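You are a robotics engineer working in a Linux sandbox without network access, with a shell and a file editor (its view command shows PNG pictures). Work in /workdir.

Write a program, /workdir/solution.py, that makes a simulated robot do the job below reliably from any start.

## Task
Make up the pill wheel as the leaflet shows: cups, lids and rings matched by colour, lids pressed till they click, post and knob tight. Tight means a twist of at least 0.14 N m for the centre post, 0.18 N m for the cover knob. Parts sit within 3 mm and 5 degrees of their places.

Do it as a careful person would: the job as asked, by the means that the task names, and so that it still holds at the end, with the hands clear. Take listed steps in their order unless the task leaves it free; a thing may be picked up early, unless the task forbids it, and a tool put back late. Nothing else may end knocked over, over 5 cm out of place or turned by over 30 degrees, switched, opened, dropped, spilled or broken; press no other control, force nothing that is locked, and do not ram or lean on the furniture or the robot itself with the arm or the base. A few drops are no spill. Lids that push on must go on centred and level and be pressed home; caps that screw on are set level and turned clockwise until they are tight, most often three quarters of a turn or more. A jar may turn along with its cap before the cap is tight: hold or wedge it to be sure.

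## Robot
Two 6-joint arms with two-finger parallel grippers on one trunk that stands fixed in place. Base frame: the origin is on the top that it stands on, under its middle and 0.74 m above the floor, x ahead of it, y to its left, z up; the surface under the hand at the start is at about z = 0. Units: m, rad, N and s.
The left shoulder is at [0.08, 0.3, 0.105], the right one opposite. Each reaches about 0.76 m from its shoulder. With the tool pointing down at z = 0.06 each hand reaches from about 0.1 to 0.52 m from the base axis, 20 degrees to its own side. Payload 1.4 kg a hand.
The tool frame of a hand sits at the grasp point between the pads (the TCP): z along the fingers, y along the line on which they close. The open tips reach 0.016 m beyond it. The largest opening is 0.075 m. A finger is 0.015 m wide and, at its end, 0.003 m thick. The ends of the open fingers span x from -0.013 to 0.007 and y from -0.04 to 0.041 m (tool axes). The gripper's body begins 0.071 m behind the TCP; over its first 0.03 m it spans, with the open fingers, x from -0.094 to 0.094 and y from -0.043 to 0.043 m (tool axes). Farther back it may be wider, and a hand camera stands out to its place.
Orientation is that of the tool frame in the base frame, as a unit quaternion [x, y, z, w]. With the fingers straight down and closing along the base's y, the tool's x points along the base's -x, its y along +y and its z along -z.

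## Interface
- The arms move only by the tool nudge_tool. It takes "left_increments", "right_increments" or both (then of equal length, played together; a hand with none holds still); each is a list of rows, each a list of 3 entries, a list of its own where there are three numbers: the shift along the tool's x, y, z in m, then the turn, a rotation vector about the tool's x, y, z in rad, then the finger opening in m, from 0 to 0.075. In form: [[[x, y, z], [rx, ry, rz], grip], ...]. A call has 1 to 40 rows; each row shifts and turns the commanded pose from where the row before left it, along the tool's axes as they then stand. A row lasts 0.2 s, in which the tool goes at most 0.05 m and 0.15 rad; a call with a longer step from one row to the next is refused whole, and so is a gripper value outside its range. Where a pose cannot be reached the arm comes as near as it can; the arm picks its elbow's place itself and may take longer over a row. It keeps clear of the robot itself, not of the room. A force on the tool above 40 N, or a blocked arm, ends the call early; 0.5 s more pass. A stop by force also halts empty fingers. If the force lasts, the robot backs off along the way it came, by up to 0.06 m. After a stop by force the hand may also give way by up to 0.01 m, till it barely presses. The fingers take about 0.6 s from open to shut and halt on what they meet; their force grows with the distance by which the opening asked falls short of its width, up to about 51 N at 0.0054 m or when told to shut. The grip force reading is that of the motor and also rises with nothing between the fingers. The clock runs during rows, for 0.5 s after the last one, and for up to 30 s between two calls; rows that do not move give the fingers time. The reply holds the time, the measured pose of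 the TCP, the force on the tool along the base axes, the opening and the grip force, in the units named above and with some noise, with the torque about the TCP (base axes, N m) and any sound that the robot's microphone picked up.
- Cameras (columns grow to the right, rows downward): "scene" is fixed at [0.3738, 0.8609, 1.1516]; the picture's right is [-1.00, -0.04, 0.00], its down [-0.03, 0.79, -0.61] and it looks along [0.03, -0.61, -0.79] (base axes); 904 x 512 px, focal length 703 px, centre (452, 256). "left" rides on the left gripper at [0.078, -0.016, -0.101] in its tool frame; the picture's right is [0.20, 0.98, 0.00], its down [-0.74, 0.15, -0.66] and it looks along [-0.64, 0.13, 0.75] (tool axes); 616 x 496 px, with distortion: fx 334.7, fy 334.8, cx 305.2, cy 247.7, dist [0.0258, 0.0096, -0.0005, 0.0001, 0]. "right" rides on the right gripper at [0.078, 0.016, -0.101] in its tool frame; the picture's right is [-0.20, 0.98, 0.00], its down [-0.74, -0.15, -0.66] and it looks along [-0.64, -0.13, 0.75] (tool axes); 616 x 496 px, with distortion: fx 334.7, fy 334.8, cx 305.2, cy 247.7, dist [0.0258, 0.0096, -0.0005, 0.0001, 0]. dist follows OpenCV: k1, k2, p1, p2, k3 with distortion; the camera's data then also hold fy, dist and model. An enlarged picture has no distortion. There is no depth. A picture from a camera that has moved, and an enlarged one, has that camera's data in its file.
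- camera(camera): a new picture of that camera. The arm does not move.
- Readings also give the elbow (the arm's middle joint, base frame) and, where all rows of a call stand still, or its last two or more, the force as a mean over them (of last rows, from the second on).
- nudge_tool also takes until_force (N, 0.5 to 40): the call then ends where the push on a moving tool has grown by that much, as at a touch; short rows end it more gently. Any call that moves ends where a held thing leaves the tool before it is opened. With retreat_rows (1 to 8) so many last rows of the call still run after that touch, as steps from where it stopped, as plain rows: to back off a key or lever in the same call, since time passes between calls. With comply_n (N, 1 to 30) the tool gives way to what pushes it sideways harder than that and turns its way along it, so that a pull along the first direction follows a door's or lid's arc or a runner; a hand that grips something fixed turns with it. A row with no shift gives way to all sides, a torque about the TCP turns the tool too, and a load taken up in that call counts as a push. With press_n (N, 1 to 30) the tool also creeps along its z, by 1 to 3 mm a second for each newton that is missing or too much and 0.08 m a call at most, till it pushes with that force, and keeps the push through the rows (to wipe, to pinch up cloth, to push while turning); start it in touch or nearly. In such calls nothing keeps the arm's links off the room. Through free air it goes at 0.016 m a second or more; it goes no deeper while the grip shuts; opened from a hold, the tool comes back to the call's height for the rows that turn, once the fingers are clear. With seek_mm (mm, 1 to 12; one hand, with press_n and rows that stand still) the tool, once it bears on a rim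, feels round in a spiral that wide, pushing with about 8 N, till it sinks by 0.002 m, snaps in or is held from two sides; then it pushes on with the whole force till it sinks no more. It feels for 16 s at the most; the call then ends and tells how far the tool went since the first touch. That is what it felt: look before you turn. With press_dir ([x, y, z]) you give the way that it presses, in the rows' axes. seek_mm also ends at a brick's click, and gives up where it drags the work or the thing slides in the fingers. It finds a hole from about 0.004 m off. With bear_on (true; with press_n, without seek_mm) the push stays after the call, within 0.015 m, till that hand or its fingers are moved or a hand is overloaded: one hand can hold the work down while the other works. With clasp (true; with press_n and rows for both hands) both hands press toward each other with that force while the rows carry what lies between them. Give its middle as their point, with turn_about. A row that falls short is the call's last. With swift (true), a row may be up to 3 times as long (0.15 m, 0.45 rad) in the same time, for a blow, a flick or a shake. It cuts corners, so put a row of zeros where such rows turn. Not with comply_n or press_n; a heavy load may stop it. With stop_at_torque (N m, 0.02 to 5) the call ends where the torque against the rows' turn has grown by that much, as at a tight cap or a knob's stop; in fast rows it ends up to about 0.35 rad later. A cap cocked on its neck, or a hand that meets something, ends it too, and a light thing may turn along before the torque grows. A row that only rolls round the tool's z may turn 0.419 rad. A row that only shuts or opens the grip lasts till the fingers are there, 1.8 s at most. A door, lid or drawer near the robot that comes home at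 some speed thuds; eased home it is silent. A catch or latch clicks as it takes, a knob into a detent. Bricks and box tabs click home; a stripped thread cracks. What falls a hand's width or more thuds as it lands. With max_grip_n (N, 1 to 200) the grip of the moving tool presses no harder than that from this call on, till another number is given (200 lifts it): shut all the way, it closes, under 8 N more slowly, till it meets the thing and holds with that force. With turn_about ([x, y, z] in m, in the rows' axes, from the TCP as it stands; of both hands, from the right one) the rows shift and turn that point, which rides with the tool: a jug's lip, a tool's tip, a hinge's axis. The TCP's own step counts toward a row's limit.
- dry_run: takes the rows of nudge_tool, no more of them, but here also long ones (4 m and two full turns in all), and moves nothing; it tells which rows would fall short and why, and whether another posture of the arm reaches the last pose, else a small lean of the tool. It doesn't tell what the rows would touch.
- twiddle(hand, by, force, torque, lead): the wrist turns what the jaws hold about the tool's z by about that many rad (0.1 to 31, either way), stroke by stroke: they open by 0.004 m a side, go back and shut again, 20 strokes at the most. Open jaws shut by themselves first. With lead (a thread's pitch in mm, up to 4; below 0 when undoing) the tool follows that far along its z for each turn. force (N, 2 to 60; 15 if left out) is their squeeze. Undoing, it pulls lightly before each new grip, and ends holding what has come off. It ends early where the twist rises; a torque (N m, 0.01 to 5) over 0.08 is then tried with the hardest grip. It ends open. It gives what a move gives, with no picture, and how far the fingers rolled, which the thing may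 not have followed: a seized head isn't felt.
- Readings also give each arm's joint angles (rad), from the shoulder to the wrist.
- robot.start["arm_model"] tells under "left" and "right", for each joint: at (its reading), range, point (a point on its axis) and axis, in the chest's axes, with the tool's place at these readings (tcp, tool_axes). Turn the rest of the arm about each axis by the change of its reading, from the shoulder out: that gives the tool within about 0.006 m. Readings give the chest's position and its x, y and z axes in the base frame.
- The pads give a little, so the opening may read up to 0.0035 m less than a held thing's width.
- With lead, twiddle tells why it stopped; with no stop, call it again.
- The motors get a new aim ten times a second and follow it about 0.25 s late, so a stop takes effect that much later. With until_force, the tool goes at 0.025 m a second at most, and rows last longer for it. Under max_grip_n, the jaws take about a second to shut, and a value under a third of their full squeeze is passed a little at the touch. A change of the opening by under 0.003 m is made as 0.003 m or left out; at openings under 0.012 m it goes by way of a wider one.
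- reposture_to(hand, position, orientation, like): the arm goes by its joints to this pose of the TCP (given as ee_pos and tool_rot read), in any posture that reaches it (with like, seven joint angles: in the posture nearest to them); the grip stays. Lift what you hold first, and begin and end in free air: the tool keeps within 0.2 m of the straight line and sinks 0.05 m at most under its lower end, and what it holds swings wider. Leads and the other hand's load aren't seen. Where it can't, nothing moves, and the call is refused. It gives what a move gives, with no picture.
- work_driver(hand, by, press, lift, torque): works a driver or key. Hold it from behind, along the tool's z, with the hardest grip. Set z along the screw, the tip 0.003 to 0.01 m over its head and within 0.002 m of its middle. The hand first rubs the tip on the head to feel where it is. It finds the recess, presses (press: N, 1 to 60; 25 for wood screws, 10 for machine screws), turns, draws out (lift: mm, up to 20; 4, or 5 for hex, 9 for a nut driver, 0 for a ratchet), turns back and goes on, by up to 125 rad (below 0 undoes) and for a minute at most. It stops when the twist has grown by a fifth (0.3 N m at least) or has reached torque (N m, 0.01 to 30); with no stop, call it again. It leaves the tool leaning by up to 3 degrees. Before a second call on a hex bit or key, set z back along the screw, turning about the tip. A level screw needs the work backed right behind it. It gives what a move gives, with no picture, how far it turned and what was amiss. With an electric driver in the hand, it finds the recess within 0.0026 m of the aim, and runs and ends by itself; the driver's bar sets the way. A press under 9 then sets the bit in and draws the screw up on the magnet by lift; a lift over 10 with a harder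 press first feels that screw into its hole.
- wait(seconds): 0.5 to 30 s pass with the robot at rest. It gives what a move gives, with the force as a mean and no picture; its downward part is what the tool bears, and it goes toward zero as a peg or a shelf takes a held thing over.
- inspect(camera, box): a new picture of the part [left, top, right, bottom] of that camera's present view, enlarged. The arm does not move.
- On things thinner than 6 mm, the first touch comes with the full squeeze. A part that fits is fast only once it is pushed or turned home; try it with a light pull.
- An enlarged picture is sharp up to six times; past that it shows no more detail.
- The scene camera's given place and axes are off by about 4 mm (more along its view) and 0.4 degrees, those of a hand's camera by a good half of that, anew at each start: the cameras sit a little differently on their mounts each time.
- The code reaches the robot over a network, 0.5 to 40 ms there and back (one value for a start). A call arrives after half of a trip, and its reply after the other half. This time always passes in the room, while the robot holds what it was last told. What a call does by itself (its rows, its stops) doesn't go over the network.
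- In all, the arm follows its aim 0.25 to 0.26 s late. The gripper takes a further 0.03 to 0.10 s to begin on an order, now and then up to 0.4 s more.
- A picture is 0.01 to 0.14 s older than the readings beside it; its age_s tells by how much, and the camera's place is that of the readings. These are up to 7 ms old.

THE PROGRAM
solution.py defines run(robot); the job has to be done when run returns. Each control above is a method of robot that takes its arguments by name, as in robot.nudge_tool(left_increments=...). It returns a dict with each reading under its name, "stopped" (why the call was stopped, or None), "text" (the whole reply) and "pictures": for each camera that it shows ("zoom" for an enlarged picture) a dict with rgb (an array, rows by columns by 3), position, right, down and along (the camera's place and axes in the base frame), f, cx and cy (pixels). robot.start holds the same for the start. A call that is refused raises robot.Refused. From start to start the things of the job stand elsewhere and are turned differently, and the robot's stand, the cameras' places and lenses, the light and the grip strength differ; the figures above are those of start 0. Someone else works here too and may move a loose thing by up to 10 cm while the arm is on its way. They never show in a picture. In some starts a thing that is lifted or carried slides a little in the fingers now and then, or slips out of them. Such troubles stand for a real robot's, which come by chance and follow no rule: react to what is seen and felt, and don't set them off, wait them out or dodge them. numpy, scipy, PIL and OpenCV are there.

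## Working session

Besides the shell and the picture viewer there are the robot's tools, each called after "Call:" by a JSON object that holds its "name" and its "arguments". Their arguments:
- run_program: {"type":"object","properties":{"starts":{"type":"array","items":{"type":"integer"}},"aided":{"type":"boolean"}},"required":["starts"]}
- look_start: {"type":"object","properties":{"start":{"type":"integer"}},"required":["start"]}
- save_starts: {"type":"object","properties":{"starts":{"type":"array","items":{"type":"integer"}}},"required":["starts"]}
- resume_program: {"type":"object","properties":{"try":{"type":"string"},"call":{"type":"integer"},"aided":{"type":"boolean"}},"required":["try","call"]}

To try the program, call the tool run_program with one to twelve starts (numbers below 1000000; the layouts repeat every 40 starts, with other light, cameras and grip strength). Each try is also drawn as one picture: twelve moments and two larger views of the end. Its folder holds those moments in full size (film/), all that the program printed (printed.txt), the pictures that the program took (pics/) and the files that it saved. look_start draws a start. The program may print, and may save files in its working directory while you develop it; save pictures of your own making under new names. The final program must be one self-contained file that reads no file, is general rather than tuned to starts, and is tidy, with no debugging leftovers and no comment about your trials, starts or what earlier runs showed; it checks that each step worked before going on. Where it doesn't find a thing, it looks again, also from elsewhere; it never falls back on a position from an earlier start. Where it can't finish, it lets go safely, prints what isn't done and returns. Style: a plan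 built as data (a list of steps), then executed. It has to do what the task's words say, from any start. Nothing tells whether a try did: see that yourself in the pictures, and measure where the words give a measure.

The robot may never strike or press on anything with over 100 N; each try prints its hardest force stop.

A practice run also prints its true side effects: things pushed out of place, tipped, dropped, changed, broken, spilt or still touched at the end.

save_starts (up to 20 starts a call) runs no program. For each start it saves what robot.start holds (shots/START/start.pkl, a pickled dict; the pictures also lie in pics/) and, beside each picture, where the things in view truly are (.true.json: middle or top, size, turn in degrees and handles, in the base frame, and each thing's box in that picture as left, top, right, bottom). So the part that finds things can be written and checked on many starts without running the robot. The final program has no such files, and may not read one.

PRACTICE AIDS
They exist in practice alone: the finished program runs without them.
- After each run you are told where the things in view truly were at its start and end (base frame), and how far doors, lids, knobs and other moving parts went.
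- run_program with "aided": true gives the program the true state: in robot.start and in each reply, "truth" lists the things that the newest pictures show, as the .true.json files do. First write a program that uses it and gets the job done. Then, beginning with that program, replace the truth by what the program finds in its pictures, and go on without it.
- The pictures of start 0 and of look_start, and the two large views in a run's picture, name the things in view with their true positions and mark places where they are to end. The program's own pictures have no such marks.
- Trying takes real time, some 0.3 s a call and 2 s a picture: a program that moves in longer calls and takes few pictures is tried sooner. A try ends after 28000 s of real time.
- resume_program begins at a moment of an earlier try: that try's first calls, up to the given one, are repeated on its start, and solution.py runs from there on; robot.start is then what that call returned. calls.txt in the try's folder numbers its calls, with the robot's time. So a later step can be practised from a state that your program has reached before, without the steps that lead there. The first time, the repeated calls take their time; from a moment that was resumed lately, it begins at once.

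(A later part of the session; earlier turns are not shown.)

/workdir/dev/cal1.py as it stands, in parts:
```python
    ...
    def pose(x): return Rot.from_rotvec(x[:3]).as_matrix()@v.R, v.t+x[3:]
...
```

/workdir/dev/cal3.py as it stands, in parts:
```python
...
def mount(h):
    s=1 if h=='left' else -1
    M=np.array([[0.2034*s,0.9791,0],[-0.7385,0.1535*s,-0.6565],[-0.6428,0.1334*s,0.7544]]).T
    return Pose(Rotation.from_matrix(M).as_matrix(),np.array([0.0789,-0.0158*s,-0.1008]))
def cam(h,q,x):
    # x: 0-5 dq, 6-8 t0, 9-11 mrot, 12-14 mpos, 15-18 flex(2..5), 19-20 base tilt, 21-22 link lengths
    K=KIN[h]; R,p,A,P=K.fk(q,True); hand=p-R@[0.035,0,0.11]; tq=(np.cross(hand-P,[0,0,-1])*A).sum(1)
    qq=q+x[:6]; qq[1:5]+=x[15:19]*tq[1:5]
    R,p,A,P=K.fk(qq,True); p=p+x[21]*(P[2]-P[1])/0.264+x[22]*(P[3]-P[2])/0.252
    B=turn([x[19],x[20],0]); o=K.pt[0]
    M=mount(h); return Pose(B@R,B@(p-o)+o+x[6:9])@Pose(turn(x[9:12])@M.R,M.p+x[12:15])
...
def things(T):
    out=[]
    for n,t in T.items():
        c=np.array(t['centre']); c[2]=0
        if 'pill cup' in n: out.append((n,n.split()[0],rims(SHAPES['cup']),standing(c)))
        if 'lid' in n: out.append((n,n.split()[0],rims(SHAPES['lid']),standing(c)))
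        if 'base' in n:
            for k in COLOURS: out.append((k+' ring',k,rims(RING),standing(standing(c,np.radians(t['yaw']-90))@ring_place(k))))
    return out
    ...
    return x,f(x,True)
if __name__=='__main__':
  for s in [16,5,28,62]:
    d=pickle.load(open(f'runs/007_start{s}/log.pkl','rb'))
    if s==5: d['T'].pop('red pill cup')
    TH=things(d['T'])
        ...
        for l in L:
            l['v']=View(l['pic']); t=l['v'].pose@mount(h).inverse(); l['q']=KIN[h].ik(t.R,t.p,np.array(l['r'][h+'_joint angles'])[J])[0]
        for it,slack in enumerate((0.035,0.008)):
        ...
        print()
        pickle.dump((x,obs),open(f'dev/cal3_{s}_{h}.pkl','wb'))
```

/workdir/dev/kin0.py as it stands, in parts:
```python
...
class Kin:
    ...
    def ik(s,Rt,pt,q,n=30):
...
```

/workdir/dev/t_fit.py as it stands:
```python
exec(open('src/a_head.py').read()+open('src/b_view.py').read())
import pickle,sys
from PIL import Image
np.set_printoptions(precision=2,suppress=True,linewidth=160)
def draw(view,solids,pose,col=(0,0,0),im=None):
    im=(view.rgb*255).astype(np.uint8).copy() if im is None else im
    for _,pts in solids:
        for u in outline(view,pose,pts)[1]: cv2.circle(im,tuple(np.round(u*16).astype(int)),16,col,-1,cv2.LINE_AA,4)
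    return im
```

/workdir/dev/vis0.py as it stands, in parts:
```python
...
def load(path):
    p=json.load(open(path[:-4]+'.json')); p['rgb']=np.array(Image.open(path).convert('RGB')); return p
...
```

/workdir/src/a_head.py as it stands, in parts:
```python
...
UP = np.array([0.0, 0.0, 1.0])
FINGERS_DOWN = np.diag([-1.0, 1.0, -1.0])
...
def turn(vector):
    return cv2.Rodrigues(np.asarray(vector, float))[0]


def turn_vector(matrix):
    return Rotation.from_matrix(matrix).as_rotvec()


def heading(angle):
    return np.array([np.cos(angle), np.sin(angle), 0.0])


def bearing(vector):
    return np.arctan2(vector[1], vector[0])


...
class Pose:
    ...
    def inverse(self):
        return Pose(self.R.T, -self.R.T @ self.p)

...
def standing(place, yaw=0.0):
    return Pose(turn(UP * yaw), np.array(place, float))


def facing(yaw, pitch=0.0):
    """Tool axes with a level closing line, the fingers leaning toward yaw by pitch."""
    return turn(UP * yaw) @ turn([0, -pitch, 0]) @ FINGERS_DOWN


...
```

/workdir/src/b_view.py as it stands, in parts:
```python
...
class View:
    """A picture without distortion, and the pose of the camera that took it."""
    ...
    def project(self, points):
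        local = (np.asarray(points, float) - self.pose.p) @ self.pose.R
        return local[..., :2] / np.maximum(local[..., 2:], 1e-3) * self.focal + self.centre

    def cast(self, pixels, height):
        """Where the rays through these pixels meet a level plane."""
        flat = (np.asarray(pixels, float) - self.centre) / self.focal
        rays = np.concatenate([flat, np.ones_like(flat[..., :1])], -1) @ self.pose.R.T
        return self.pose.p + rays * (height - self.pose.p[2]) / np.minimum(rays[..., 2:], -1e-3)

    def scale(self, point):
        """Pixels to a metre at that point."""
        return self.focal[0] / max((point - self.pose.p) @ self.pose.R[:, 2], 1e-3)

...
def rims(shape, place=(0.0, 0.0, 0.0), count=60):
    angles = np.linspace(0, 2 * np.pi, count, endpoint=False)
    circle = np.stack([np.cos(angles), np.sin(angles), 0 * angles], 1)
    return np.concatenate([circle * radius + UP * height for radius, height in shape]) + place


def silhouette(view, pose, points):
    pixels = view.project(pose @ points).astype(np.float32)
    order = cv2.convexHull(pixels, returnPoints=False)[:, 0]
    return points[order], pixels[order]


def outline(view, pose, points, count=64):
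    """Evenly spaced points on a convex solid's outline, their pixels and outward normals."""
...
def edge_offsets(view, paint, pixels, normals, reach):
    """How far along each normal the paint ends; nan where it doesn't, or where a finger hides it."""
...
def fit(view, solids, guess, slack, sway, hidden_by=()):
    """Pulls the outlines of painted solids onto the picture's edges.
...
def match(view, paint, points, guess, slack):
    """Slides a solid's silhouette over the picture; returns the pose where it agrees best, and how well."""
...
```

View /workdir/view/a.png

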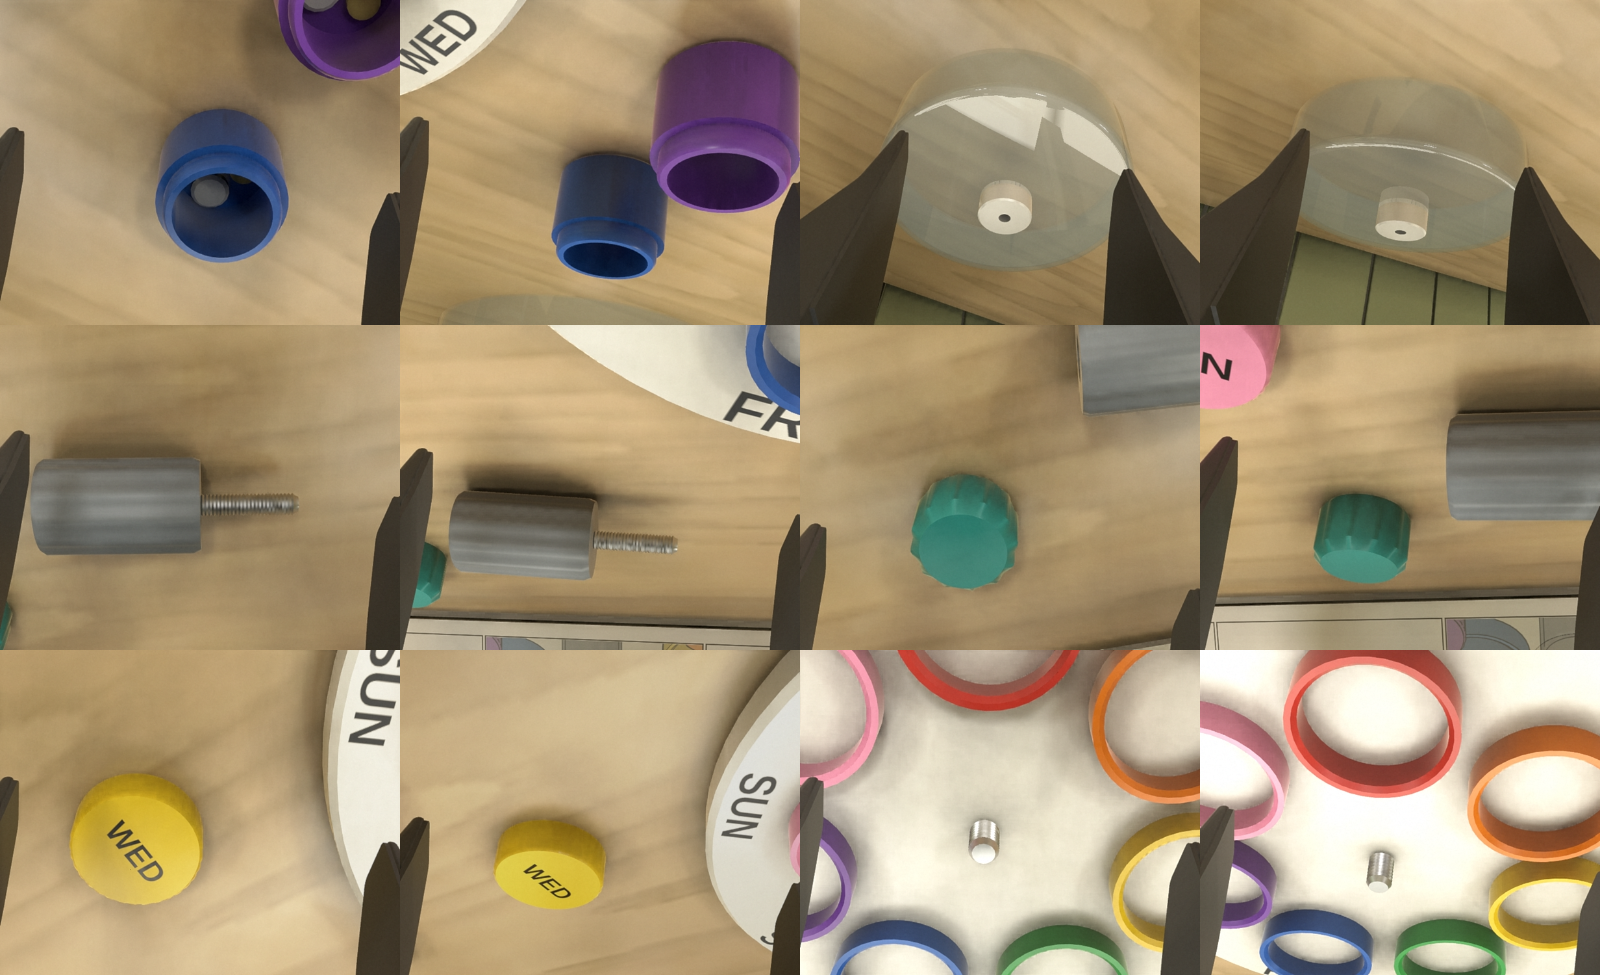

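```bash
cd /workdir; cat > dev/prof.py <<'EOF'
src=open('dev/cal3.py').read().split("if __name__")[0]; exec(src)
data={'cup':[],'lid':[]}
for s in [16,5,28,62]:
    d=pickle.load(open(f'runs/007_start{s}/log.pkl','rb'))
    if s==5: d['T'].pop('red pill cup')
    for h in ('left','right'):
        x,obs=pickle.load(open(f'dev/cal3_{s}_{h}.pkl','rb'))
        for l in d['log']:
            if l['h']!=h or l['n'] not in d['T']: continue
            kind='cup' if 'pill cup' in l['n'] else 'lid' if 'lid' in l['n'] else None
            if not kind: continue
            v0=View(l['pic']); t=v0.pose@mount(h).inverse(); q=KIN[h].ik(t.R,t.p,np.array(l['r'][h+'_joint angles'])[J])[0]
            v=View(l['zoom']); rel=v0.pose.inverse()@v.pose; v.pose=cam(h,q,x)@rel
            c=np.array(d['T'][l['n']]['centre']); c[2]=0; paint=l['n'].split()[0]; pts=rims(SHAPES[kind])
            g,sc=match(v,paint,pts,standing(c),0.008)
            f,sh=fit(v,[(paint,pts)],g,0.005,1e-4)
            if sh<0.6: continue
            sp,px,nr=outline(v,f,pts,90); off=edge_offsets(v,paint,px,nr,4); ok=np.isfinite(off)
            rng_=np.linalg.norm(f.p-v.pose.p)/np.linalg.norm(c-v.pose.p)-1
            data[kind].append(dict(v=(v.pose,v.focal,v.centre),c=c,e=(px+nr*off[:,None])[ok],n=nr[ok],paint=paint,rng=rng_,sh=sh,sc=v.scale(c)))
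pickle.dump({k:[{**o,'v':(o['v'][0].R,o['v'][0].p,o['v'][1],o['v'][2])} for o in L] for k,L in data.items()},open('dev/prof.pkl','wb'))
for k,L in data.items():
    print(k,len(L),np.percentile([o['rng'] for o in L],[10,50,90])*100,np.median([o['sh'] for o in L]),np.median([o['sc'] for o in L]))
    for p in COLOURS: print('   ',p,np.round([o['rng']*100 for o in L if o['paint']==p],1))
def res(par,L):
    shape=par.reshape(-1,2); pts=rims(shape,count=120); out=[]
    for o in L:
        P,f,c=o['v']; loc=(pts+o['c']-P.p)@P.R; px=loc[:,:2]/loc[:,2:]*f+c
        r=((px@o['n'].T).max(0)-(o['e']*o['n']).sum(1))/o['sc']*1000
        w=np.ones(len(r))
        for _ in range(3):
            t=np.linalg.lstsq(o['n']*w[:,None],r*w,rcond=None)[0]; rr=r-o['n']@t; w=1/np.sqrt(1+(rr/0.2)**2)
        out.append(rr)
    return np.concatenate(out)
for k,L in data.items():
    p0=np.array(SHAPES[k]).ravel()
    if k=='lid': p0=np.array([0.018,0,0.018,0.0095,0.017,0.011])
    sol=least_squares(lambda p:np.r_[res(p,L)/0.15,(p-p0)/0.0002,p[1]/1e-6],p0,loss='soft_l1',x_scale=1e-3,diff_step=None)
    print(k,sol.x*1000,np.percentile(np.abs(res(sol.x,L)),[50,90]),np.percentile(np.abs(res(p0,L)),[50,90]))
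EOF
python dev/prof.py
```

```text
Traceback (most recent call last):
  File "/workdir/dev/prof.py", line 15, in <module>
    g,sc=match(v,paint,pts,standing(c),0.008)
         ~~~~~^^^^^^^^^^^^^^^^^^^^^^^^^^^^^^^
  File "<string>", line 260, in match
cv2.error: OpenCV(4.12.0) /io/opencv/modules/imgproc/src/resize.cpp:4214: error: (-215:Assertion failed) !dsize.empty() in function 'resize'
```

```bash
cd /workdir; cat > dev/tips.py <<'EOF'
exec(open('dev/t_fit.py').read())
def mount(h):
    s=1 if h=='left' else -1
    M=np.array([[0.2034*s,0.9791,0],[-0.7385,0.1535*s,-0.6565],[-0.6428,0.1334*s,0.7544]]).T
    return Pose(Rotation.from_matrix(M).as_matrix(),np.array([0.0789,-0.0158*s,-0.1008]))
def tip(par,side,w=0.075):
    xa,xb,zt,yi,t0,t1,slope,toe=par; L=0.016
    P=[(xa,yi,zt),(xa,yi+t0,zt),(xb,yi,zt),(xb,yi+t0,zt),(xa,yi+toe,zt-L),(xa,yi+toe+t1,zt-L),(xb-slope,yi+toe,zt-L),(xb-slope,yi+toe+t0,zt-L)]
    P=np.array(P); P[:,1]=side*(P[:,1]+w/2); return P
par=np.array([0.007,-0.005,0.016,0,0.003,0.0055,0.016,0.0008])
V=[]
for s in range(40):
    st=pickle.load(open(f'shots/{s}/start.pkl','rb'))
    for h in ('left','right'):
        v=View(st['pictures'][h]); v.pose=mount(h); V.append((s,h,v))
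    if s>=11: break
ims=[]
for s,h,v in V[:4]:
    sol=[('dark',tip(par,k)) for k in(1,-1)]
    f,sh=fit(v,sol,standing([0,0,0]),0.003,1e-4); print(s,h,f.p*1000,sh)
    im=cv2.resize((v.rgb*255).astype(np.uint8),None,fx=5,fy=5,interpolation=cv2.INTER_CUBIC); row=[]
    for _,p in sol:
        px=(silhouette(v,f,p)[1]+.5)*5-.5; cv2.polylines(im,[np.round(px).astype(np.int32)],True,(255,0,0),1); c=px.mean(0).astype(int); row.append(im[c[1]-150:c[1]+150,c[0]-150:c[0]+150])
    ims.append(np.vstack(row))
Image.fromarray(np.hstack(ims)).save('view/a.png')
EOF
python dev/tips.py
```

```text
0 left [-2.04 -0.44  1.78] 0.625
0 right [ 1.2  -1.22 -1.8 ] 0.625
1 left [-2.01 -1.99  2.03] 0.6484375
1 right [-3.94 -1.67  6.19] 0.640625
```

View /workdir/view/a.png

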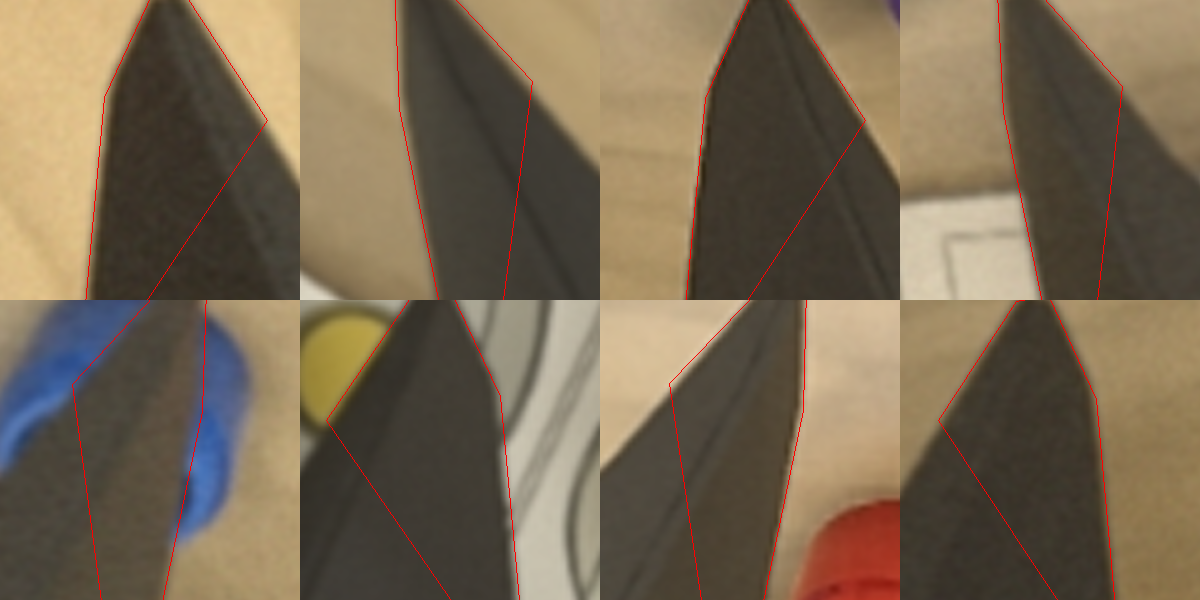

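```bash
cd /workdir; sed -i 's/            g,sc=match(v,paint,pts,standing(c),0.008)/            u=v.project(c)\n            if not(40<u[0]<570 and 40<u[1]<460): continue\n            g,sc=match(v,paint,pts,standing(c),0.008)/' dev/prof.py; python dev/prof.py
```

```text
cup 19 [1.03 2.15 4.32] 0.796875 4905.092488183047
    red [2.1 4.4]
    orange [1.2 4.8 2.2 4.3]
    yellow [-0.4  3.2  1.5  4.3]
    green [2.2 0.7 1.8]
    blue []
    purple [2.4 2.5]
    pink [1.4 1.2 1.1 2.3]
lid 45 [0.96 1.81 2.56] 0.984375 4965.137133332721
    red [1.5 1.7 1.5 1.  1.8 1.9 2. ]
    orange [0.7 2.6 1.9 1.5 3.6 1.5 1.6]
    yellow [1.9 2.2 1.7 1.1 2.3 2.3 2.1]
    green [1.2 2.9 0.8 2.4 1.9 1.7]
    blue [-0.   2.2  1.6  1. ]
    purple [1.3 2.7 2.  1.6 1.8 2.4 2.6]
    pink [0.9 2.6 1.5 0.6 2.2 2.2 1.8]
cup [17.43  0.   17.42 20.98 15.72 25.69] [0.17 0.6 ] [0.43 1.2 ]
lid [17.83 -0.   17.61 10.39 16.72 11.48] [0.09 0.25] [0.13 0.36]
```

```bash
cd /workdir; cat > dev/tips2.py <<'EOF'
exec(open('dev/tips.py').read().split("V=[]")[0])
D=[]
for s in range(40):
    st=pickle.load(open(f'shots/{s}/start.pkl','rb'))
    for h in ('left','right'):
        v=View(st['pictures'][h]); v.pose=mount(h)
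        sol=[('dark',tip(par,k)) for k in(1,-1)]
        f,sh=fit(v,sol,standing([0,0,0]),0.004,1e-4); E=[]
        for _,p in sol:
            sp,px,nr=outline(v,f,p,90); off=edge_offsets(v,'dark',px,nr,3); ok=np.isfinite(off)&(sp[:,2]>0.002)
            E.append(((px+nr*off[:,None])[ok],nr[ok]))
        if sh>0.5: D.append((s,h,v.focal,v.centre,E,f.p))
P=np.array([d[5] for d in D]); print(len(D)); 
for h in('left','right'): print(h,P[[d[1]==h for d in D]].mean(0)*1000,P[[d[1]==h for d in D]].std(0)*1000)
def res(p,full=False):
    out=[];T=[]
    for s,h,f,c,E,t in D:
        M=mount(h)
        def r(t):
            o=[]
            for (e,n),k in zip(E,(1,-1)):
                loc=(tip(p,k)+t-M.p)@M.R; px=loc[:,:2]/loc[:,2:]*f+c; o.append((px@n.T).max(0)-(e*n).sum(1))
            return np.concatenate(o)
        r0=r(t); Jm=np.stack([r(t+1e-4*a)-r0 for a in np.eye(3)],1)/1e-4; w=np.ones(len(r0))
        for _ in range(3):
            dt=-np.linalg.lstsq(Jm*w[:,None],r0*w,rcond=None)[0]; rr=r0+Jm@dt; w=1/np.sqrt(1+(rr/0.4)**2)
        out.append(rr); T.append(t+dt)
    if full: return np.concatenate(out),np.array(T)
    return np.r_[np.concatenate(out)/0.4,np.mean(T,0)/0.00003,(p-par)/0.0005]
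sol=least_squares(res,par,x_scale=1e-3,diff_step=None,max_nfev=15); r,T=res(sol.x,True); print(sol.x*1000,np.percentile(np.abs(r),[50,90]),T.std(0)*1000)
r,T=res(par,True); print(np.percentile(np.abs(r),[50,90]),T.mean(0)*1000)
for d,t in zip(D,T):
    if d[0] in(5,16,28):
        x,_=pickle.load(open(f'dev/cal3_{d[0]}_{d[1]}.pkl','rb')); print(d[0],d[1],-t*1000,x[12:15]*1000,np.degrees(x[9:12]))
EOF
python dev/tips2.py
```

```text
72
left [-0.16 -0.14 -1.4 ] [1.99 1.19 1.96]
right [-0.88 -0.76 -0.5 ] [2.06 1.69 2.46]
[ 6.15 -4.77 16.03  0.32  2.8   5.69 15.77  0.44] [0.22 0.61] [2.09 1.51 2.33]
[0.27 0.66] [-0.49 -0.46 -0.89]
5 left [3.3  0.1  1.51] [ 3.22  0.49 -0.54] [-0.02 -0.13 -0.04]
5 right [1.3  0.77 2.96] [ 1.52 -2.03 -4.34] [-0.07 -0.07  0.07]
16 left [1.49 1.42 1.43] [0.87 1.97 0.14] [ 0.02  0.02 -0.05]
16 right [-0.47 -2.37  2.83] [ 0.15 -2.61 -1.36] [ 0.1  -0.25  0.03]
28 left [1.14 1.58 2.82] [-0.04  0.24 -1.05] [-0.58  0.15 -0.  ]
28 right [-0.73  0.89  5.61] [-0.76 -0.47 -0.28] [ 0.   -0.07  0.02]
```

```bash
cd /workdir; cat > dev/prof2.py <<'EOF'
exec(open('dev/t_fit.py').read())
data=pickle.load(open('dev/prof.pkl','rb'))
def res(shape,L,free=True):
    pts=rims(shape,count=120); out=[];TT=[]
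    for o in L:
        R,p,f,c=o['v']; loc=(pts+o['c']-p)@R; px=loc[:,:2]/loc[:,2:]*f+c
        r=((px@o['n'].T).max(0)-(o['e']*o['n']).sum(1))/o['sc']*1000
        w=np.ones(len(r))
        for _ in range(3):
            t=np.linalg.lstsq(o['n']*w[:,None],r*w,rcond=None)[0]; rr=r-o['n']@t; w=1/np.sqrt(1+(rr/0.2)**2)
        out.append(rr); TT.append(t)
    return np.concatenate(out),np.array(TT)
L=data['cup']
mk=lambda p:((p[0],0),(p[1],p[2]),(p[3],p[4]),(p[5],0.028))
p0=np.array([0.016,0.0175,0.002,0.0175,0.022,0.0155])
sol=least_squares(lambda p:np.r_[res(mk(p),L)[0]/0.15,(p-p0)/0.0005],p0,loss='soft_l1',x_scale=1e-3)
r,T=res(mk(sol.x),L); print(sol.x*1000,np.percentile(np.abs(r),[50,90]),np.median(T,0))
r,T=res(((0.01743,0),(0.01742,0.02098),(0.01572,0.02569)),L); print(np.percentile(np.abs(r),[50,90]),np.median(T,0))
r,T=res(((0.01783,0),(0.01761,0.01039),(0.01672,0.01148)),data['lid']); print(np.percentile(np.abs(r),[50,90]),np.median(T,0))
import json,glob
t=json.load(open(glob.glob('shots/16/pics/*scene*.true.json')[0])); print(t if isinstance(t,dict) else [(x['name'],x.get('size')) for x in t])
d=pickle.load(open('runs/006_start16/parts.pkl','rb')); ims=[]
for x,paint in ((d[0],'blue'),(d[1],'purple')):
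    v=View([k for k in x if isinstance(k,dict) and 'rgb' in k][-1])
    c=v.cast(np.array([340,285.]) if paint=='blue' else np.array([500,190.]),0.014); c[2]=0
    pts=rims(mk(sol.x)); g,sc=match(v,paint,pts,standing(c),0.02); f,sh=fit(v,[(paint,pts)],g,0.02,0.03); print(sh)
    im=cv2.resize((v.rgb*255).astype(np.uint8),None,fx=3,fy=3,interpolation=cv2.INTER_CUBIC)
    for u in v.project(f@pts): cv2.circle(im,tuple(np.round(u*3+1).astype(int)),1,(255,255,255),-1)
    u=(v.project(f@pts.mean(0))*3).astype(int); u[0]=min(u[0],im.shape[1]-400); ims.append(im[u[1]-450:u[1]+450,u[0]-400:u[0]+400])
Image.fromarray(np.hstack(ims)).save('view/a.png')
EOF
python dev/prof2.py
```

```text
[15.37 17.35  2.56 17.34 22.89 15.48] [0.16 0.56] [-0.36  0.55]
[0.17 0.6 ] [-0.02 -0.67]
[0.09 0.25] [-0.01 -0.07]
{'time_s': 0.0, 'things': [{'name': 'pill wheel base', 'centre': [0.302, 0.26, 0.013], 'size': [0.2, 0.2, 0.025], 'yaw': -89.0, 'tilt': 0, 'foot_top_z': [0.0, 0.025], 'box': [422, 234, 517, 311]}, {'name': 'red pill cup', 'centre': [0.223, 0.398, 0.014], 'size': [0.035, 0.035, 0.028], 'yaw': -94.0, 'tilt': 0, 'foot_top_z': [0.0, 0.028], 'box': [399, 230, 415, 249]}, {'name': 'orange pill cup', 'centre': [0.163, 0.493, 0.014], 'size': [0.035, 0.035, 0.028], 'yaw': -148.0, 'tilt': 0, 'foot_top_z': [0.0, 0.028], 'box': [361, 212, 373, 231]}, {'name': 'yellow pill cup', 'centre': [0.377, 0.57, 0.014], 'size': [0.035, 0.035, 0.028], 'yaw': 132.0, 'tilt': 0, 'foot_top_z': [0.0, 0.028], 'box': [426, 163, 440, 180]}, {'name': 'green pill cup', 'centre': [0.208, 0.666, 0.014], 'size': [0.035, 0.035, 0.028], 'yaw': -156.0, 'tilt': 0, 'foot_top_z': [0.0, 0.028]}, {'name': 'blue pill cup', 'centre': [0.366, 0.42, 0.014], 'size': [0.035, 0.035, 0.028], 'yaw': 4.0, 'tilt': 0, 'foot_top_z': [0.0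, 0.028], 'box': [451, 202, 467, 220]}, {'name': 'purple pill cup', 'centre': [0.307, 0.416, 0.014], 'size': [0.035, 0.035, 0.028], 'yaw': 26.0, 'tilt': 0, 'foot_top_z': [0.0, 0.028], 'box': [429, 212, 445, 230]}, {'name': 'pink pill cup', 'centre': [0.309, 0.481, 0.014], 'size': [0.035, 0.035, 0.028], 'yaw': -123.0, 'tilt': 0, 'foot_top_z': [0.0, 0.028], 'box': [417, 194, 432, 212]}, {'name': 'clear cover', 'centre': [0.542, 0.507, 0.029], 'size': [0.169, 0.169, 0.057], 'yaw': -173.0, 'tilt': 0, 'foot_top_z': [0.0, 0.057], 'box': [470, 135, 539, 192]}, {'name': 'red cup lid', 'centre': [0.199, 0.07, 0.006], 'size': [0.036, 0.036, 0.011], 'yaw': 100.0, 'tilt': 0, 'foot_top_z': [0.0, 0.011], 'box': [462, 352, 481, 371]}, {'name': 'orange cup lid', 'centre': [0.472, -0.048, 0.006], 'size': [0.036, 0.036, 0.011], 'yaw': -32.0, 'tilt': 0, 'foot_top_z': [0.0, 0.011], 'box': [616, 339, 636, 359]}, {'name': 'yellow cup lid', 'centre': [0.254, 0.115, 0.006], 'size': [0.036, 0.036, 0.011], 'yaw': 1.0, 'tilt': 0, 'foot_top_z': [0.0, 0.011], 'box': [475, 322, 494, 341]}, {'name': 'green cup lid', 'centre': [0.386, -0.007, 0.006], 'size': [0.036, 0.036, 0.011], 'yaw': 14.0, 'tilt': 0, 'foot_top_z': [0.0, 0.011], 'box': [567, 342, 586, 361]}, {'name': 'blue cup lid', 'centre': [0.302, -0.188, 0.006], 'size': [0.036, 0.036, 0.011], 'yaw': 177.0, 'tilt': 0, 'foot_top_z': [0.0, 0.011], 'box': [589, 443, 608, 466]}, {'name': 'purple cup lid', 'centre': [0.266, 0.005, 0.006], 'size': [0.036, 0.036, 0.011], 'yaw': 113.0, 'tilt': 0, 'foot_top_z': [0.0, 0.011], 'box': [510, 363, 530, 383]}, {'name': 'pink cup lid', 'centre': [0.391, 0.08, 0.006], 'size': [0.036, 0.036, 0.011], 'yaw': 53.0, 'tilt': 0, 'foot_top_z': [0.0, 0.011], 'box': [543, 308, 562, 326]}]}
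0.703125
0.375
```

View /workdir/view/a.png

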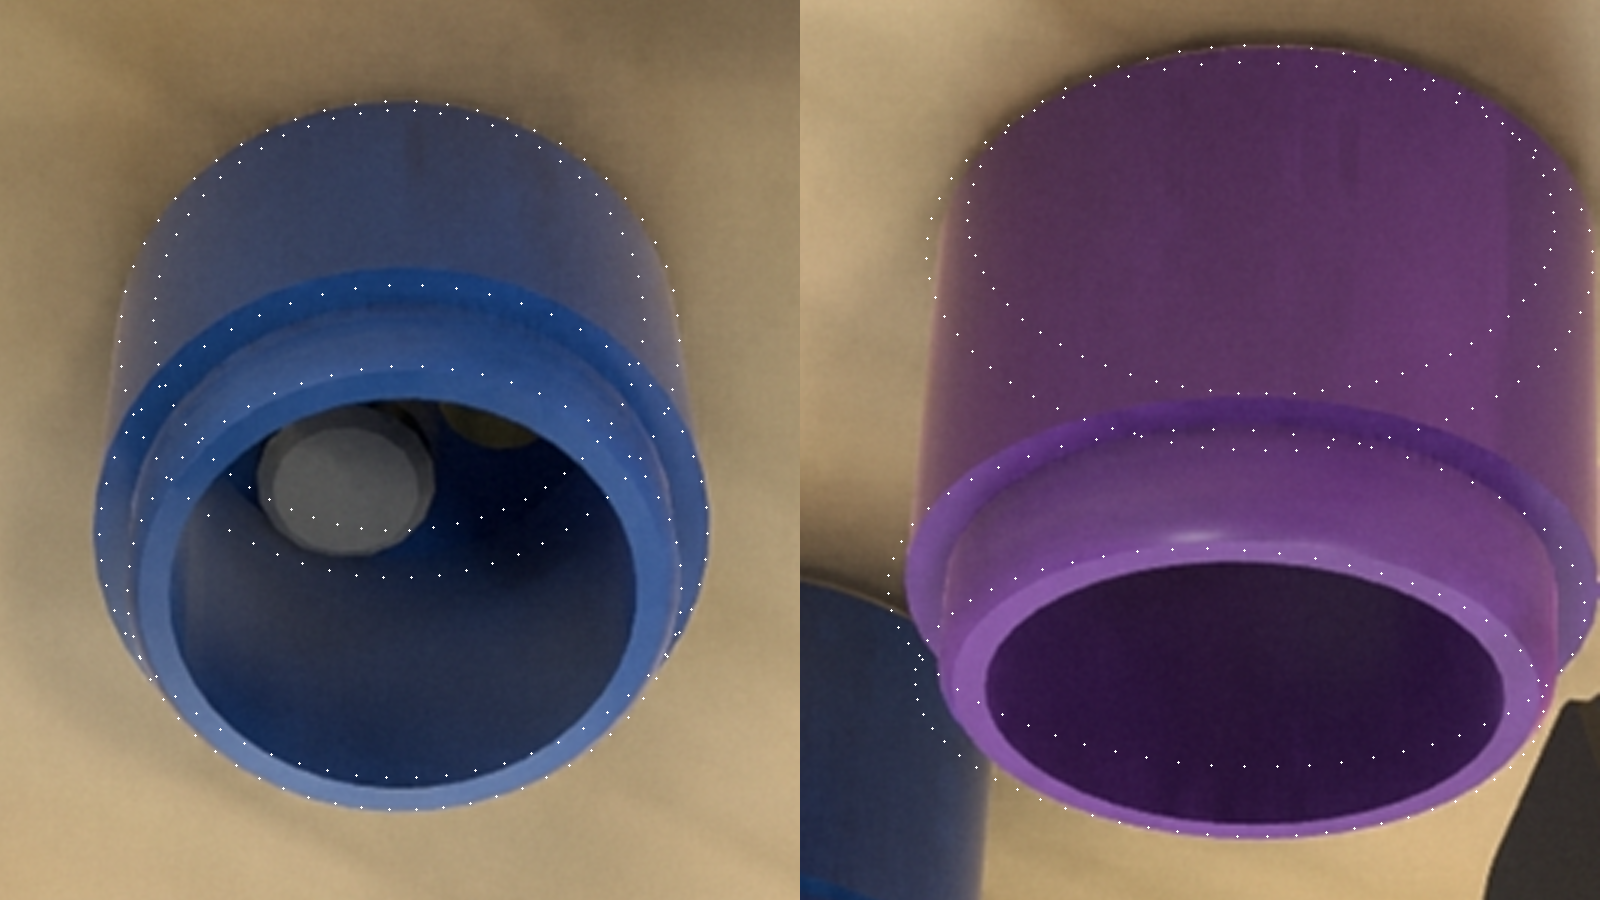

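```bash
cd /workdir; python - <<'EOF'
s=open('dev/prof2.py').read()
s=s.replace("mk=lambda p:((p[0],0),(p[1],p[2]),(p[3],p[4]),(p[5],0.028))","mk=lambda p:((p[0],0),(p[1],p[2]),(p[3],p[4]),(p[5],0.028),(p[6],0.0265))")
s=s.replace("p0=np.array([0.016,0.0175,0.002,0.0175,0.022,0.0155])","p0=np.array([0.015,0.0165,0.002,0.0175,0.021,0.0150,0.0156])").replace("(p-p0)/0.0005","(p-p0)/0.0002")
s=s.replace("; print(t if isinstance(t,dict) else [(x['name'],x.get('size')) for x in t])","")
open('dev/prof2.py','w').write(s)
EOF
python dev/prof2.py
```

```text
[14.65 17.38  1.93 17.37 22.25 15.25 15.62] [0.16 0.6 ] [-0.3  0.3]
[0.17 0.6 ] [-0.02 -0.67]
[0.09 0.25] [-0.01 -0.07]
0.65625
0.421875
```

View /workdir/view/a.png

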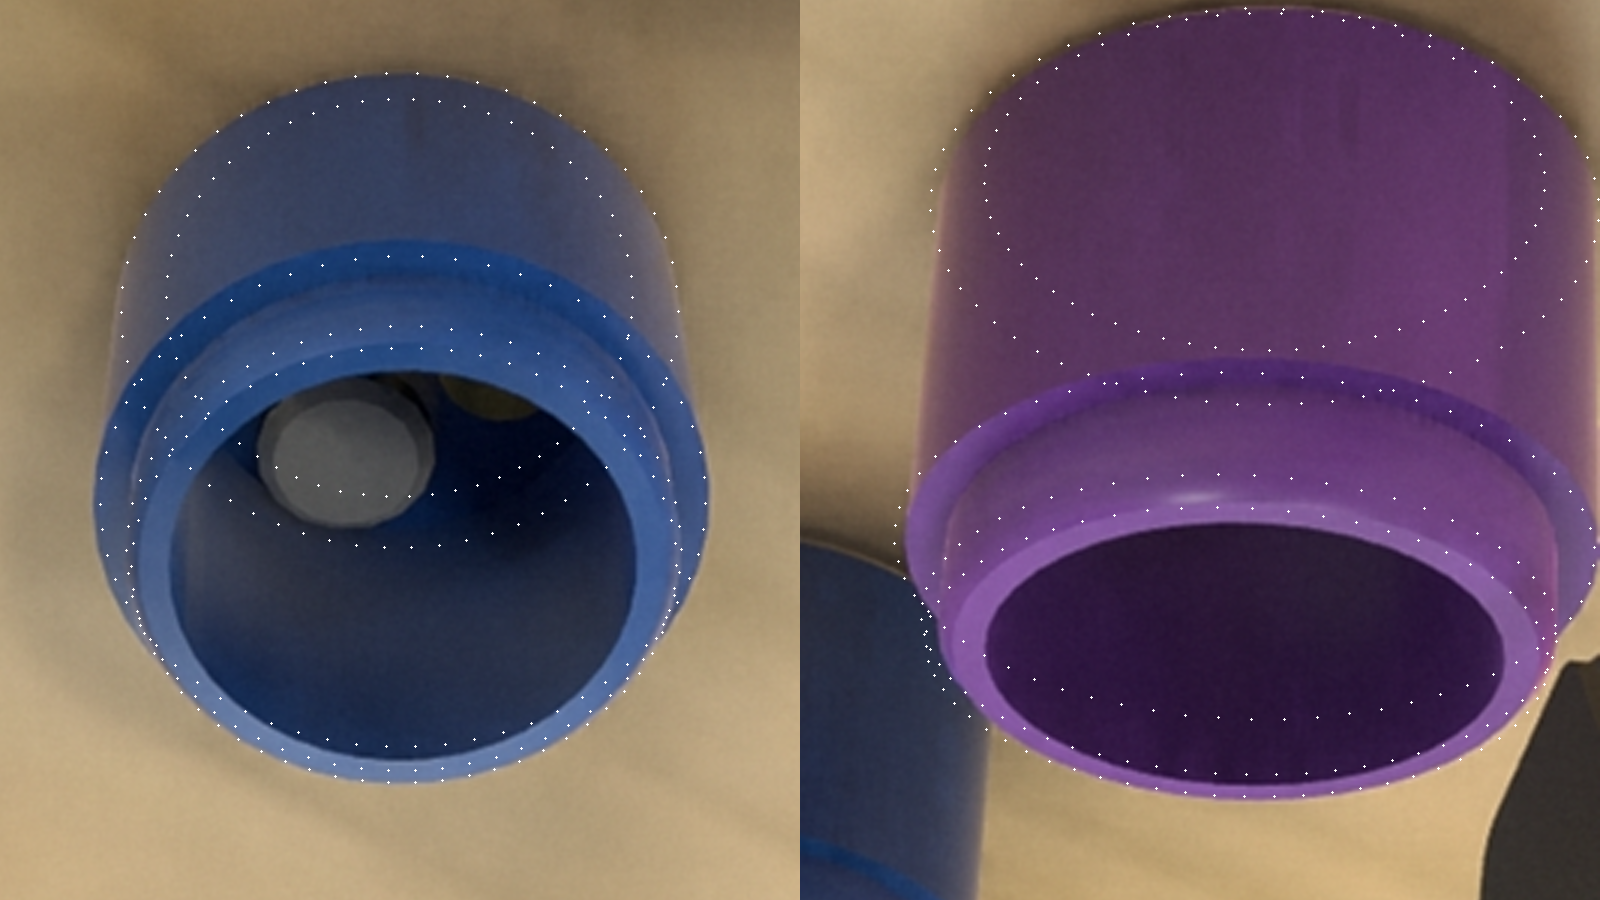

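```bash
cd /workdir; cat > dev/kin1.py <<'EOF'
UPPER_ARM, FOREARM, WRIST_LINK = 0.264, 0.2522, 0.074
SHOULDER_OUT, SHOULDER_UP = 0.02, 0.105
ELBOW_BEND = 0.2404
CRANK = np.array([0.044, 0.0, 0.1664])
def linkage(root, joints):
    swing, lift, elbow, nod, lean, roll = joints
    out = heading(swing)
    pitch = np.pi - ELBOW_BEND - lift - elbow - nod
    links = [root + SHOULDER_OUT * out + SHOULDER_UP * UP]
    for length, slope in ((UPPER_ARM, lift), (FOREARM, lift + elbow), (WRIST_LINK, np.pi - pitch)):
        links.append(links[-1] + length * (np.sin(slope) * out + np.cos(slope) * UP))
    axes = turn(UP * swing) @ turn([0, -pitch, 0]) @ turn([lean, 0, 0]) @ turn(UP * roll)
    return np.array(links), Pose(axes @ FINGERS_DOWN, links[-1] - axes @ CRANK)
def joints_for(root, pose):
    axes = pose.R @ FINGERS_DOWN
    wrist = pose.p + axes @ CRANK - root
    swing = bearing(wrist)
    local = turn(-UP * swing) @ axes
    pitch = np.arctan2(-local[0, 2], local[2, 2])
    lean = -np.arcsin(np.clip(local[1, 2], -1, 1))
    roll = np.arctan2(local[1, 0], local[1, 1])
    out = np.hypot(wrist[0], wrist[1]) - WRIST_LINK * np.sin(pitch) - SHOULDER_OUT
    up = wrist[2] + WRIST_LINK * np.cos(pitch) - SHOULDER_UP
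    elbow = np.arccos(np.clip((out ** 2 + up ** 2 - UPPER_ARM ** 2 - FOREARM ** 2) / (2 * UPPER_ARM * FOREARM), -1, 1))
    lift = np.arctan2(out, up) - np.arctan2(FOREARM * np.sin(elbow), UPPER_ARM + FOREARM * np.cos(elbow))
    return np.array([swing, lift, elbow, np.pi - ELBOW_BEND - pitch - lift - elbow, lean, roll])
EOF
cat > dev/v1.py <<'EOF'
exec(open('dev/t_fit.py').read()); exec(open('dev/kin1.py').read()); exec(open('dev/kin0.py').read())
np.set_printoptions(precision=3)
for s in (0,3,11,25,39):
    st=pickle.load(open(f'shots/{s}/start.pkl','rb'))
    for h,y in (('left',.3),('right',-.3)):
        T=Pose(Rotation.from_quat(st[h+'_tool_rot']).as_matrix(),np.array(st[h+'_ee_pos'])); root=np.array([.06,y,0])
        q=joints_for(root,T); L,P=linkage(root,q); print(s,h,q,np.array(st[h+'_joint angles'])[J],np.abs(P.p-T.p).max().round(6),L[1]-st[h+'_elbow'])
print(st['arm_model']['left']['range'],st['arm_model']['right']['range'])
EOF
python dev/v1.py
cat > dev/e4.py <<'EOF'
def run(robot):
    root=np.array([.06,.3,0]); log=[]; rng=np.random.default_rng(0)
    rd=lambda r:Pose(Rotation.from_quat(r['left_tool_rot']).as_matrix(),np.array(r['left_ee_pos']))
    S=dict(aim=rd(robot.start))
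    def go(goal,tag,n=None,still=0,**k):
        a=S['aim']; rv=turn_vector(goal.R@a.R.T); n=n or int(max(1,np.ceil(np.linalg.norm(goal.p-a.p)/0.03),np.ceil(np.linalg.norm(rv)/0.14)))
        rows=[]; last=a
        for i in range(1,n+1):
            p=Pose(turn(rv*i/n)@a.R,a.p+(goal.p-a.p)*i/n); st=last.inverse()@p; rows.append([st.p.tolist(),turn_vector(st.R).tolist(),0.0]); last=p
        rows+=[[[0,0,0],[0,0,0],0.0]]*still
        r=robot.nudge_tool(left_increments=rows,**k); S['aim']=goal
        log.append((tag,joints_for(root,goal),joints_for(root,rd(r)),goal.p,rd(r).p,r['left_contact_force'],r['text'],r['time_s'])); return r
    c=np.array([0.36,0.2,0.12])
    r=robot.reposture_to(hand='left',position=c.tolist(),orientation=[0,1,0,0],like=robot.start['left_joint angles']); S['aim']=Pose(FINGERS_DOWN,c); print(r['text'])
    go(S['aim'],'rep')
    for ax in range(3):
        go(Pose(FINGERS_DOWN,c-0.02*np.eye(3)[ax]),'pre')
        for d in list(range(-10,7,2))+list(range(5,-8,-1)):
            go(Pose(FINGERS_DOWN,c+d*0.001*np.eye(3)[ax]),f'ax{ax}')
    for i in range(25):
        go(Pose(facing(rng.uniform(-1.2,1.2)),c+rng.uniform(-1,1,3)*[0.1,0.12,0.02]),'big')
        if i%5==0: go(S['aim'],'still',still=10)
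    pickle.dump(log,open('log.pkl','wb'))
EOF
(cat src/a_head.py dev/kin1.py; echo "import pickle"; cat dev/e4.py) > solution.py
```

```text
0 left [-0.006  0.45   1.038  1.429 -0.008  0.008] [0.007 0.45  1.279 1.429 1.564 0.009] 0.0 [-0.  0. -0.]
0 right [ 0.196  0.081  1.499  1.341 -0.002 -0.218] [0.195 0.084 1.738 1.344 1.573 0.218] 0.0 [-0.  0.  0.]
3 left [-0.008  0.451  1.036  1.43  -0.006  0.008] [0.007 0.45  1.278 1.429 1.564 0.007] 0.0 [ 0.    -0.    -0.001]
3 right [ 0.196  0.076  1.502  1.343  0.004 -0.2  ] [0.195 0.075 1.744 1.342 1.567 0.199] 0.0 [ 0. -0.  0.]
11 left [-0.007  0.447  1.062  1.408 -0.006  0.007] [0.007 0.447 1.302 1.407 1.564 0.007] 0.0 [ 0. -0.  0.]
11 right [ 0.196  0.083  1.502  1.331  0.009 -0.194] [0.197 0.084 1.742 1.33  1.562 0.195] 0.0 [ 0.  0. -0.]
25 left [-0.007  0.448  1.088  1.381 -0.006  0.009] [0.007 0.449 1.328 1.382 1.564 0.007] 0.0 [-0.001  0.    -0.   ]
25 right [ 0.008  0.087  1.498  1.342  0.006 -0.009] [0.007 0.087 1.74  1.34  1.566 0.01 ] 0.0 [0. 0. 0.]
39 left [-0.006  0.452  1.06   1.413 -0.008  0.006] [0.007 0.45  1.302 1.41  1.564 0.007] 0.0 [ 0.  0. -0.]
39 right [ 0.195  0.086  1.499  1.337  0.008 -0.191] [0.195 0.086 1.742 1.335 1.564 0.194] 0.0 [-0.  0.  0.]
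[[-2.58309, 3.01942], [-1.53589, 2.05949], [0.0, 0.0], [0.03491, 3.05433], [-1.53589, 1.53589], [0.03491, 3.10669], [-2.05949, 2.05949]] [[-2.58309, 3.01942], [-1.53589, 2.05949], [0.0, 0.0], [0.03491, 3.05433], [-1.53589, 1.53589], [0.03491, 3.10669], [-2.05949, 2.05949]]
```

Call:
{"name": "run_program", "arguments": {"starts": [16,0], "aided": true}}

```text
start 16: the program ran to its end; ended at 111 s after 101 calls; force stops 0; side effects: none; picture: runs/008_start16/film.png
truly, at the start (base frame, m): pill wheel base middle [0.302, 0.26, 0.013], turned -89.0 degrees; red pill cup middle [0.223, 0.398, 0.014], turned -94.0 degrees; orange pill cup middle [0.163, 0.493, 0.014], turned -148.0 degrees; yellow pill cup middle [0.377, 0.57, 0.014], turned 132.0 degrees; green pill cup middle [0.208, 0.666, 0.014], turned -156.0 degrees; blue pill cup middle [0.366, 0.42, 0.014], turned 4.0 degrees; purple pill cup middle [0.307, 0.416, 0.014], turned 26.0 degrees; pink pill cup middle [0.309, 0.481, 0.014], turned -123.0 degrees; clear cover middle [0.542, 0.507, 0.029], turned -173.0 degrees; red cup lid middle [0.199, 0.07, 0.006], turned 100.0 degrees; orange cup lid middle [0.472, -0.048, 0.006], turned -32.0 degrees; yellow cup lid middle [0.254, 0.115, 0.006], turned 1.0 degrees; green cup lid middle [0.386, -0.007, 0.006], turned 14.0 degrees; blue cup lid middle [0.302, -0.188, 0.006], turned 177.0 degrees; purple cup lid middle [0.266, 0.005, 0.006], turned 113.0 degrees; pink cup lid middle [0.391, 0.08, 0.006], turned 53.0 degrees
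truly, at the end (base frame, m): pill wheel base middle [0.302, 0.26, 0.013], turned -89.0 degrees; red pill cup middle [0.223, 0.398, 0.014], turned -94.0 degrees; orange pill cup middle [0.163, 0.493, 0.014], turned -148.0 degrees; yellow pill cup middle [0.377, 0.57, 0.014], turned 132.0 degrees; green pill cup middle [0.208, 0.666, 0.014], turned -156.0 degrees; blue pill cup middle [0.366, 0.42, 0.014], turned 4.0 degrees; purple pill cup middle [0.307, 0.416, 0.014], turned 26.0 degrees; pink pill cup middle [0.309, 0.481, 0.014], turned -123.0 degrees; clear cover middle [0.542, 0.507, 0.029], turned -173.0 degrees; red cup lid middle [0.199, 0.07, 0.006], turned 100.0 degrees; orange cup lid middle [0.472, -0.048, 0.006], turned -32.0 degrees; yellow cup lid middle [0.254, 0.115, 0.006], turned 1.0 degrees; green cup lid middle [0.386, -0.007, 0.006], turned 14.0 degrees; blue cup lid middle [0.302, -0.188, 0.006], turned 177.0 degrees; purple cup lid middle [0.266, 0.005, 0.006], turned 113.0 degrees; pink cup lid middle [0.391, 0.08, 0.006], turned 53.0 degrees
time_s: 1.6
left_ee_pos: [0.3627, 0.1978, 0.1188]
left_tool_rot: [0.001, 1.0, -0.005, 0.003]
left_contact_force: [3.9, -1.3, 1.4]
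left_ft_torque: [-0.07, -0.04, -0.05]
left_opening: 0.075
left_grip_force: 0.0
left_joint angles: [0.283, 0.339, 0.0, 1.452, 1.344, 1.562, 0.281]
left_elbow: [0.1631, 0.27, 0.354]
right_ee_pos: [0.3982, -0.2961, 0.1183]
right_tool_rot: [0.001, 1.0, 0.002, -0.017]
right_contact_force: [0.2, -0.5, -0.4]
right_ft_torque: [-0.01, 0.0, 0.01]
right_opening: 0.075
right_grip_force: 0.0
right_joint angles: [0.007, 0.466, 0.0, 1.281, 1.429, 1.564, 0.01]
right_elbow: [0.199, -0.2991, 0.341]
chest position: [-0.0, -0.0001, 0.1051]
chest axes: [[1.0, -0.0001, 0.0], [0.0001, 1.0, 0.0], [0.0, 0.0, 1.0]]

start 0: the program ran to its end; ended at 112 s after 101 calls; force stops 0; side effects: none; picture: runs/008_start0/film.png
truly, at the start (base frame, m): pill wheel base middle [0.361, 0.046, 0.013], turned -134.0 degrees; red pill cup middle [0.532, 0.105, 0.014], turned -10.0 degrees; orange pill cup middle [0.333, 0.292, 0.014], turned -5.0 degrees; yellow pill cup middle [0.605, 0.163, 0.014], turned 164.0 degrees; green pill cup middle [0.633, 0.308, 0.014], turned 148.0 degrees; blue pill cup middle [0.474, 0.235, 0.014], turned -65.0 degrees; purple pill cup middle [0.585, 0.255, 0.014], turned 137.0 degrees; pink pill cup middle [0.457, 0.307, 0.014], turned -65.0 degrees; clear cover middle [0.72, 0.077, 0.029], turned -127.0 degrees; red cup lid middle [0.125, -0.125, 0.006], turned 78.0 degrees; orange cup lid middle [0.232, -0.157, 0.006], turned -112.0 degrees; yellow cup lid middle [0.215, -0.062, 0.006], turned -154.0 degrees; green cup lid middle [0.179, -0.199, 0.006], turned 177.0 degrees; blue cup lid middle [0.001, -0.113, 0.006], turned -1.0 degrees; pink cup lid middle [0.27, -0.096, 0.006], turned -39.0 degrees; centre post middle [0.436, -0.104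, 0.013], turned 63.0 degrees
truly, at the end (base frame, m): pill wheel base middle [0.361, 0.046, 0.013], turned -134.0 degrees; red pill cup middle [0.532, 0.105, 0.014], turned -10.0 degrees; orange pill cup middle [0.333, 0.292, 0.014], turned -5.0 degrees; yellow pill cup middle [0.605, 0.163, 0.014], turned 164.0 degrees; green pill cup middle [0.633, 0.308, 0.014], turned 148.0 degrees; blue pill cup middle [0.474, 0.235, 0.014], turned -65.0 degrees; purple pill cup middle [0.585, 0.255, 0.014], turned 137.0 degrees; pink pill cup middle [0.457, 0.307, 0.014], turned -65.0 degrees; clear cover middle [0.72, 0.077, 0.029], turned -127.0 degrees; red cup lid middle [0.125, -0.125, 0.006], turned 78.0 degrees; orange cup lid middle [0.232, -0.157, 0.006], turned -112.0 degrees; yellow cup lid middle [0.215, -0.062, 0.006], turned -154.0 degrees; green cup lid middle [0.179, -0.199, 0.006], turned 177.0 degrees; blue cup lid middle [0.001, -0.113, 0.006], turned -1.0 degrees; pink cup lid middle [0.27, -0.096, 0.006], turned -39.0 degrees; centre post middle [0.436, -0.104, 0.013], turned 63.0 degrees
time_s: 0.9
left_ee_pos: [0.3605, 0.1991, 0.1195]
left_tool_rot: [0.001, 1.0, -0.002, -0.004]
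left_contact_force: [8.7, -2.2, 3.2]
left_ft_torque: [0.06, 0.1, -0.1]
left_opening: 0.075
left_grip_force: 0.0
left_joint angles: [0.283, 0.34, 0.0, 1.449, 1.358, 1.566, 0.281]
left_elbow: [0.164, 0.27, 0.3542]
right_ee_pos: [0.2996, -0.2438, 0.1264]
right_tool_rot: [0.012, 1.0, -0.003, -0.011]
right_contact_force: [3.8, 1.7, 1.8]
right_ft_torque: [0.01, -0.02, -0.03]
right_opening: 0.075
right_grip_force: 0.0
right_joint angles: [0.194, 0.082, 0.0, 1.738, 1.342, 1.573, 0.216]
right_elbow: [0.101, -0.292, 0.368]
chest position: [-0.0001, 0.0, 0.1049]
chest axes: [[1.0, 0.0, 0.0], [0.0, 1.0, 0.0], [0.0, 0.0, 1.0]]
```

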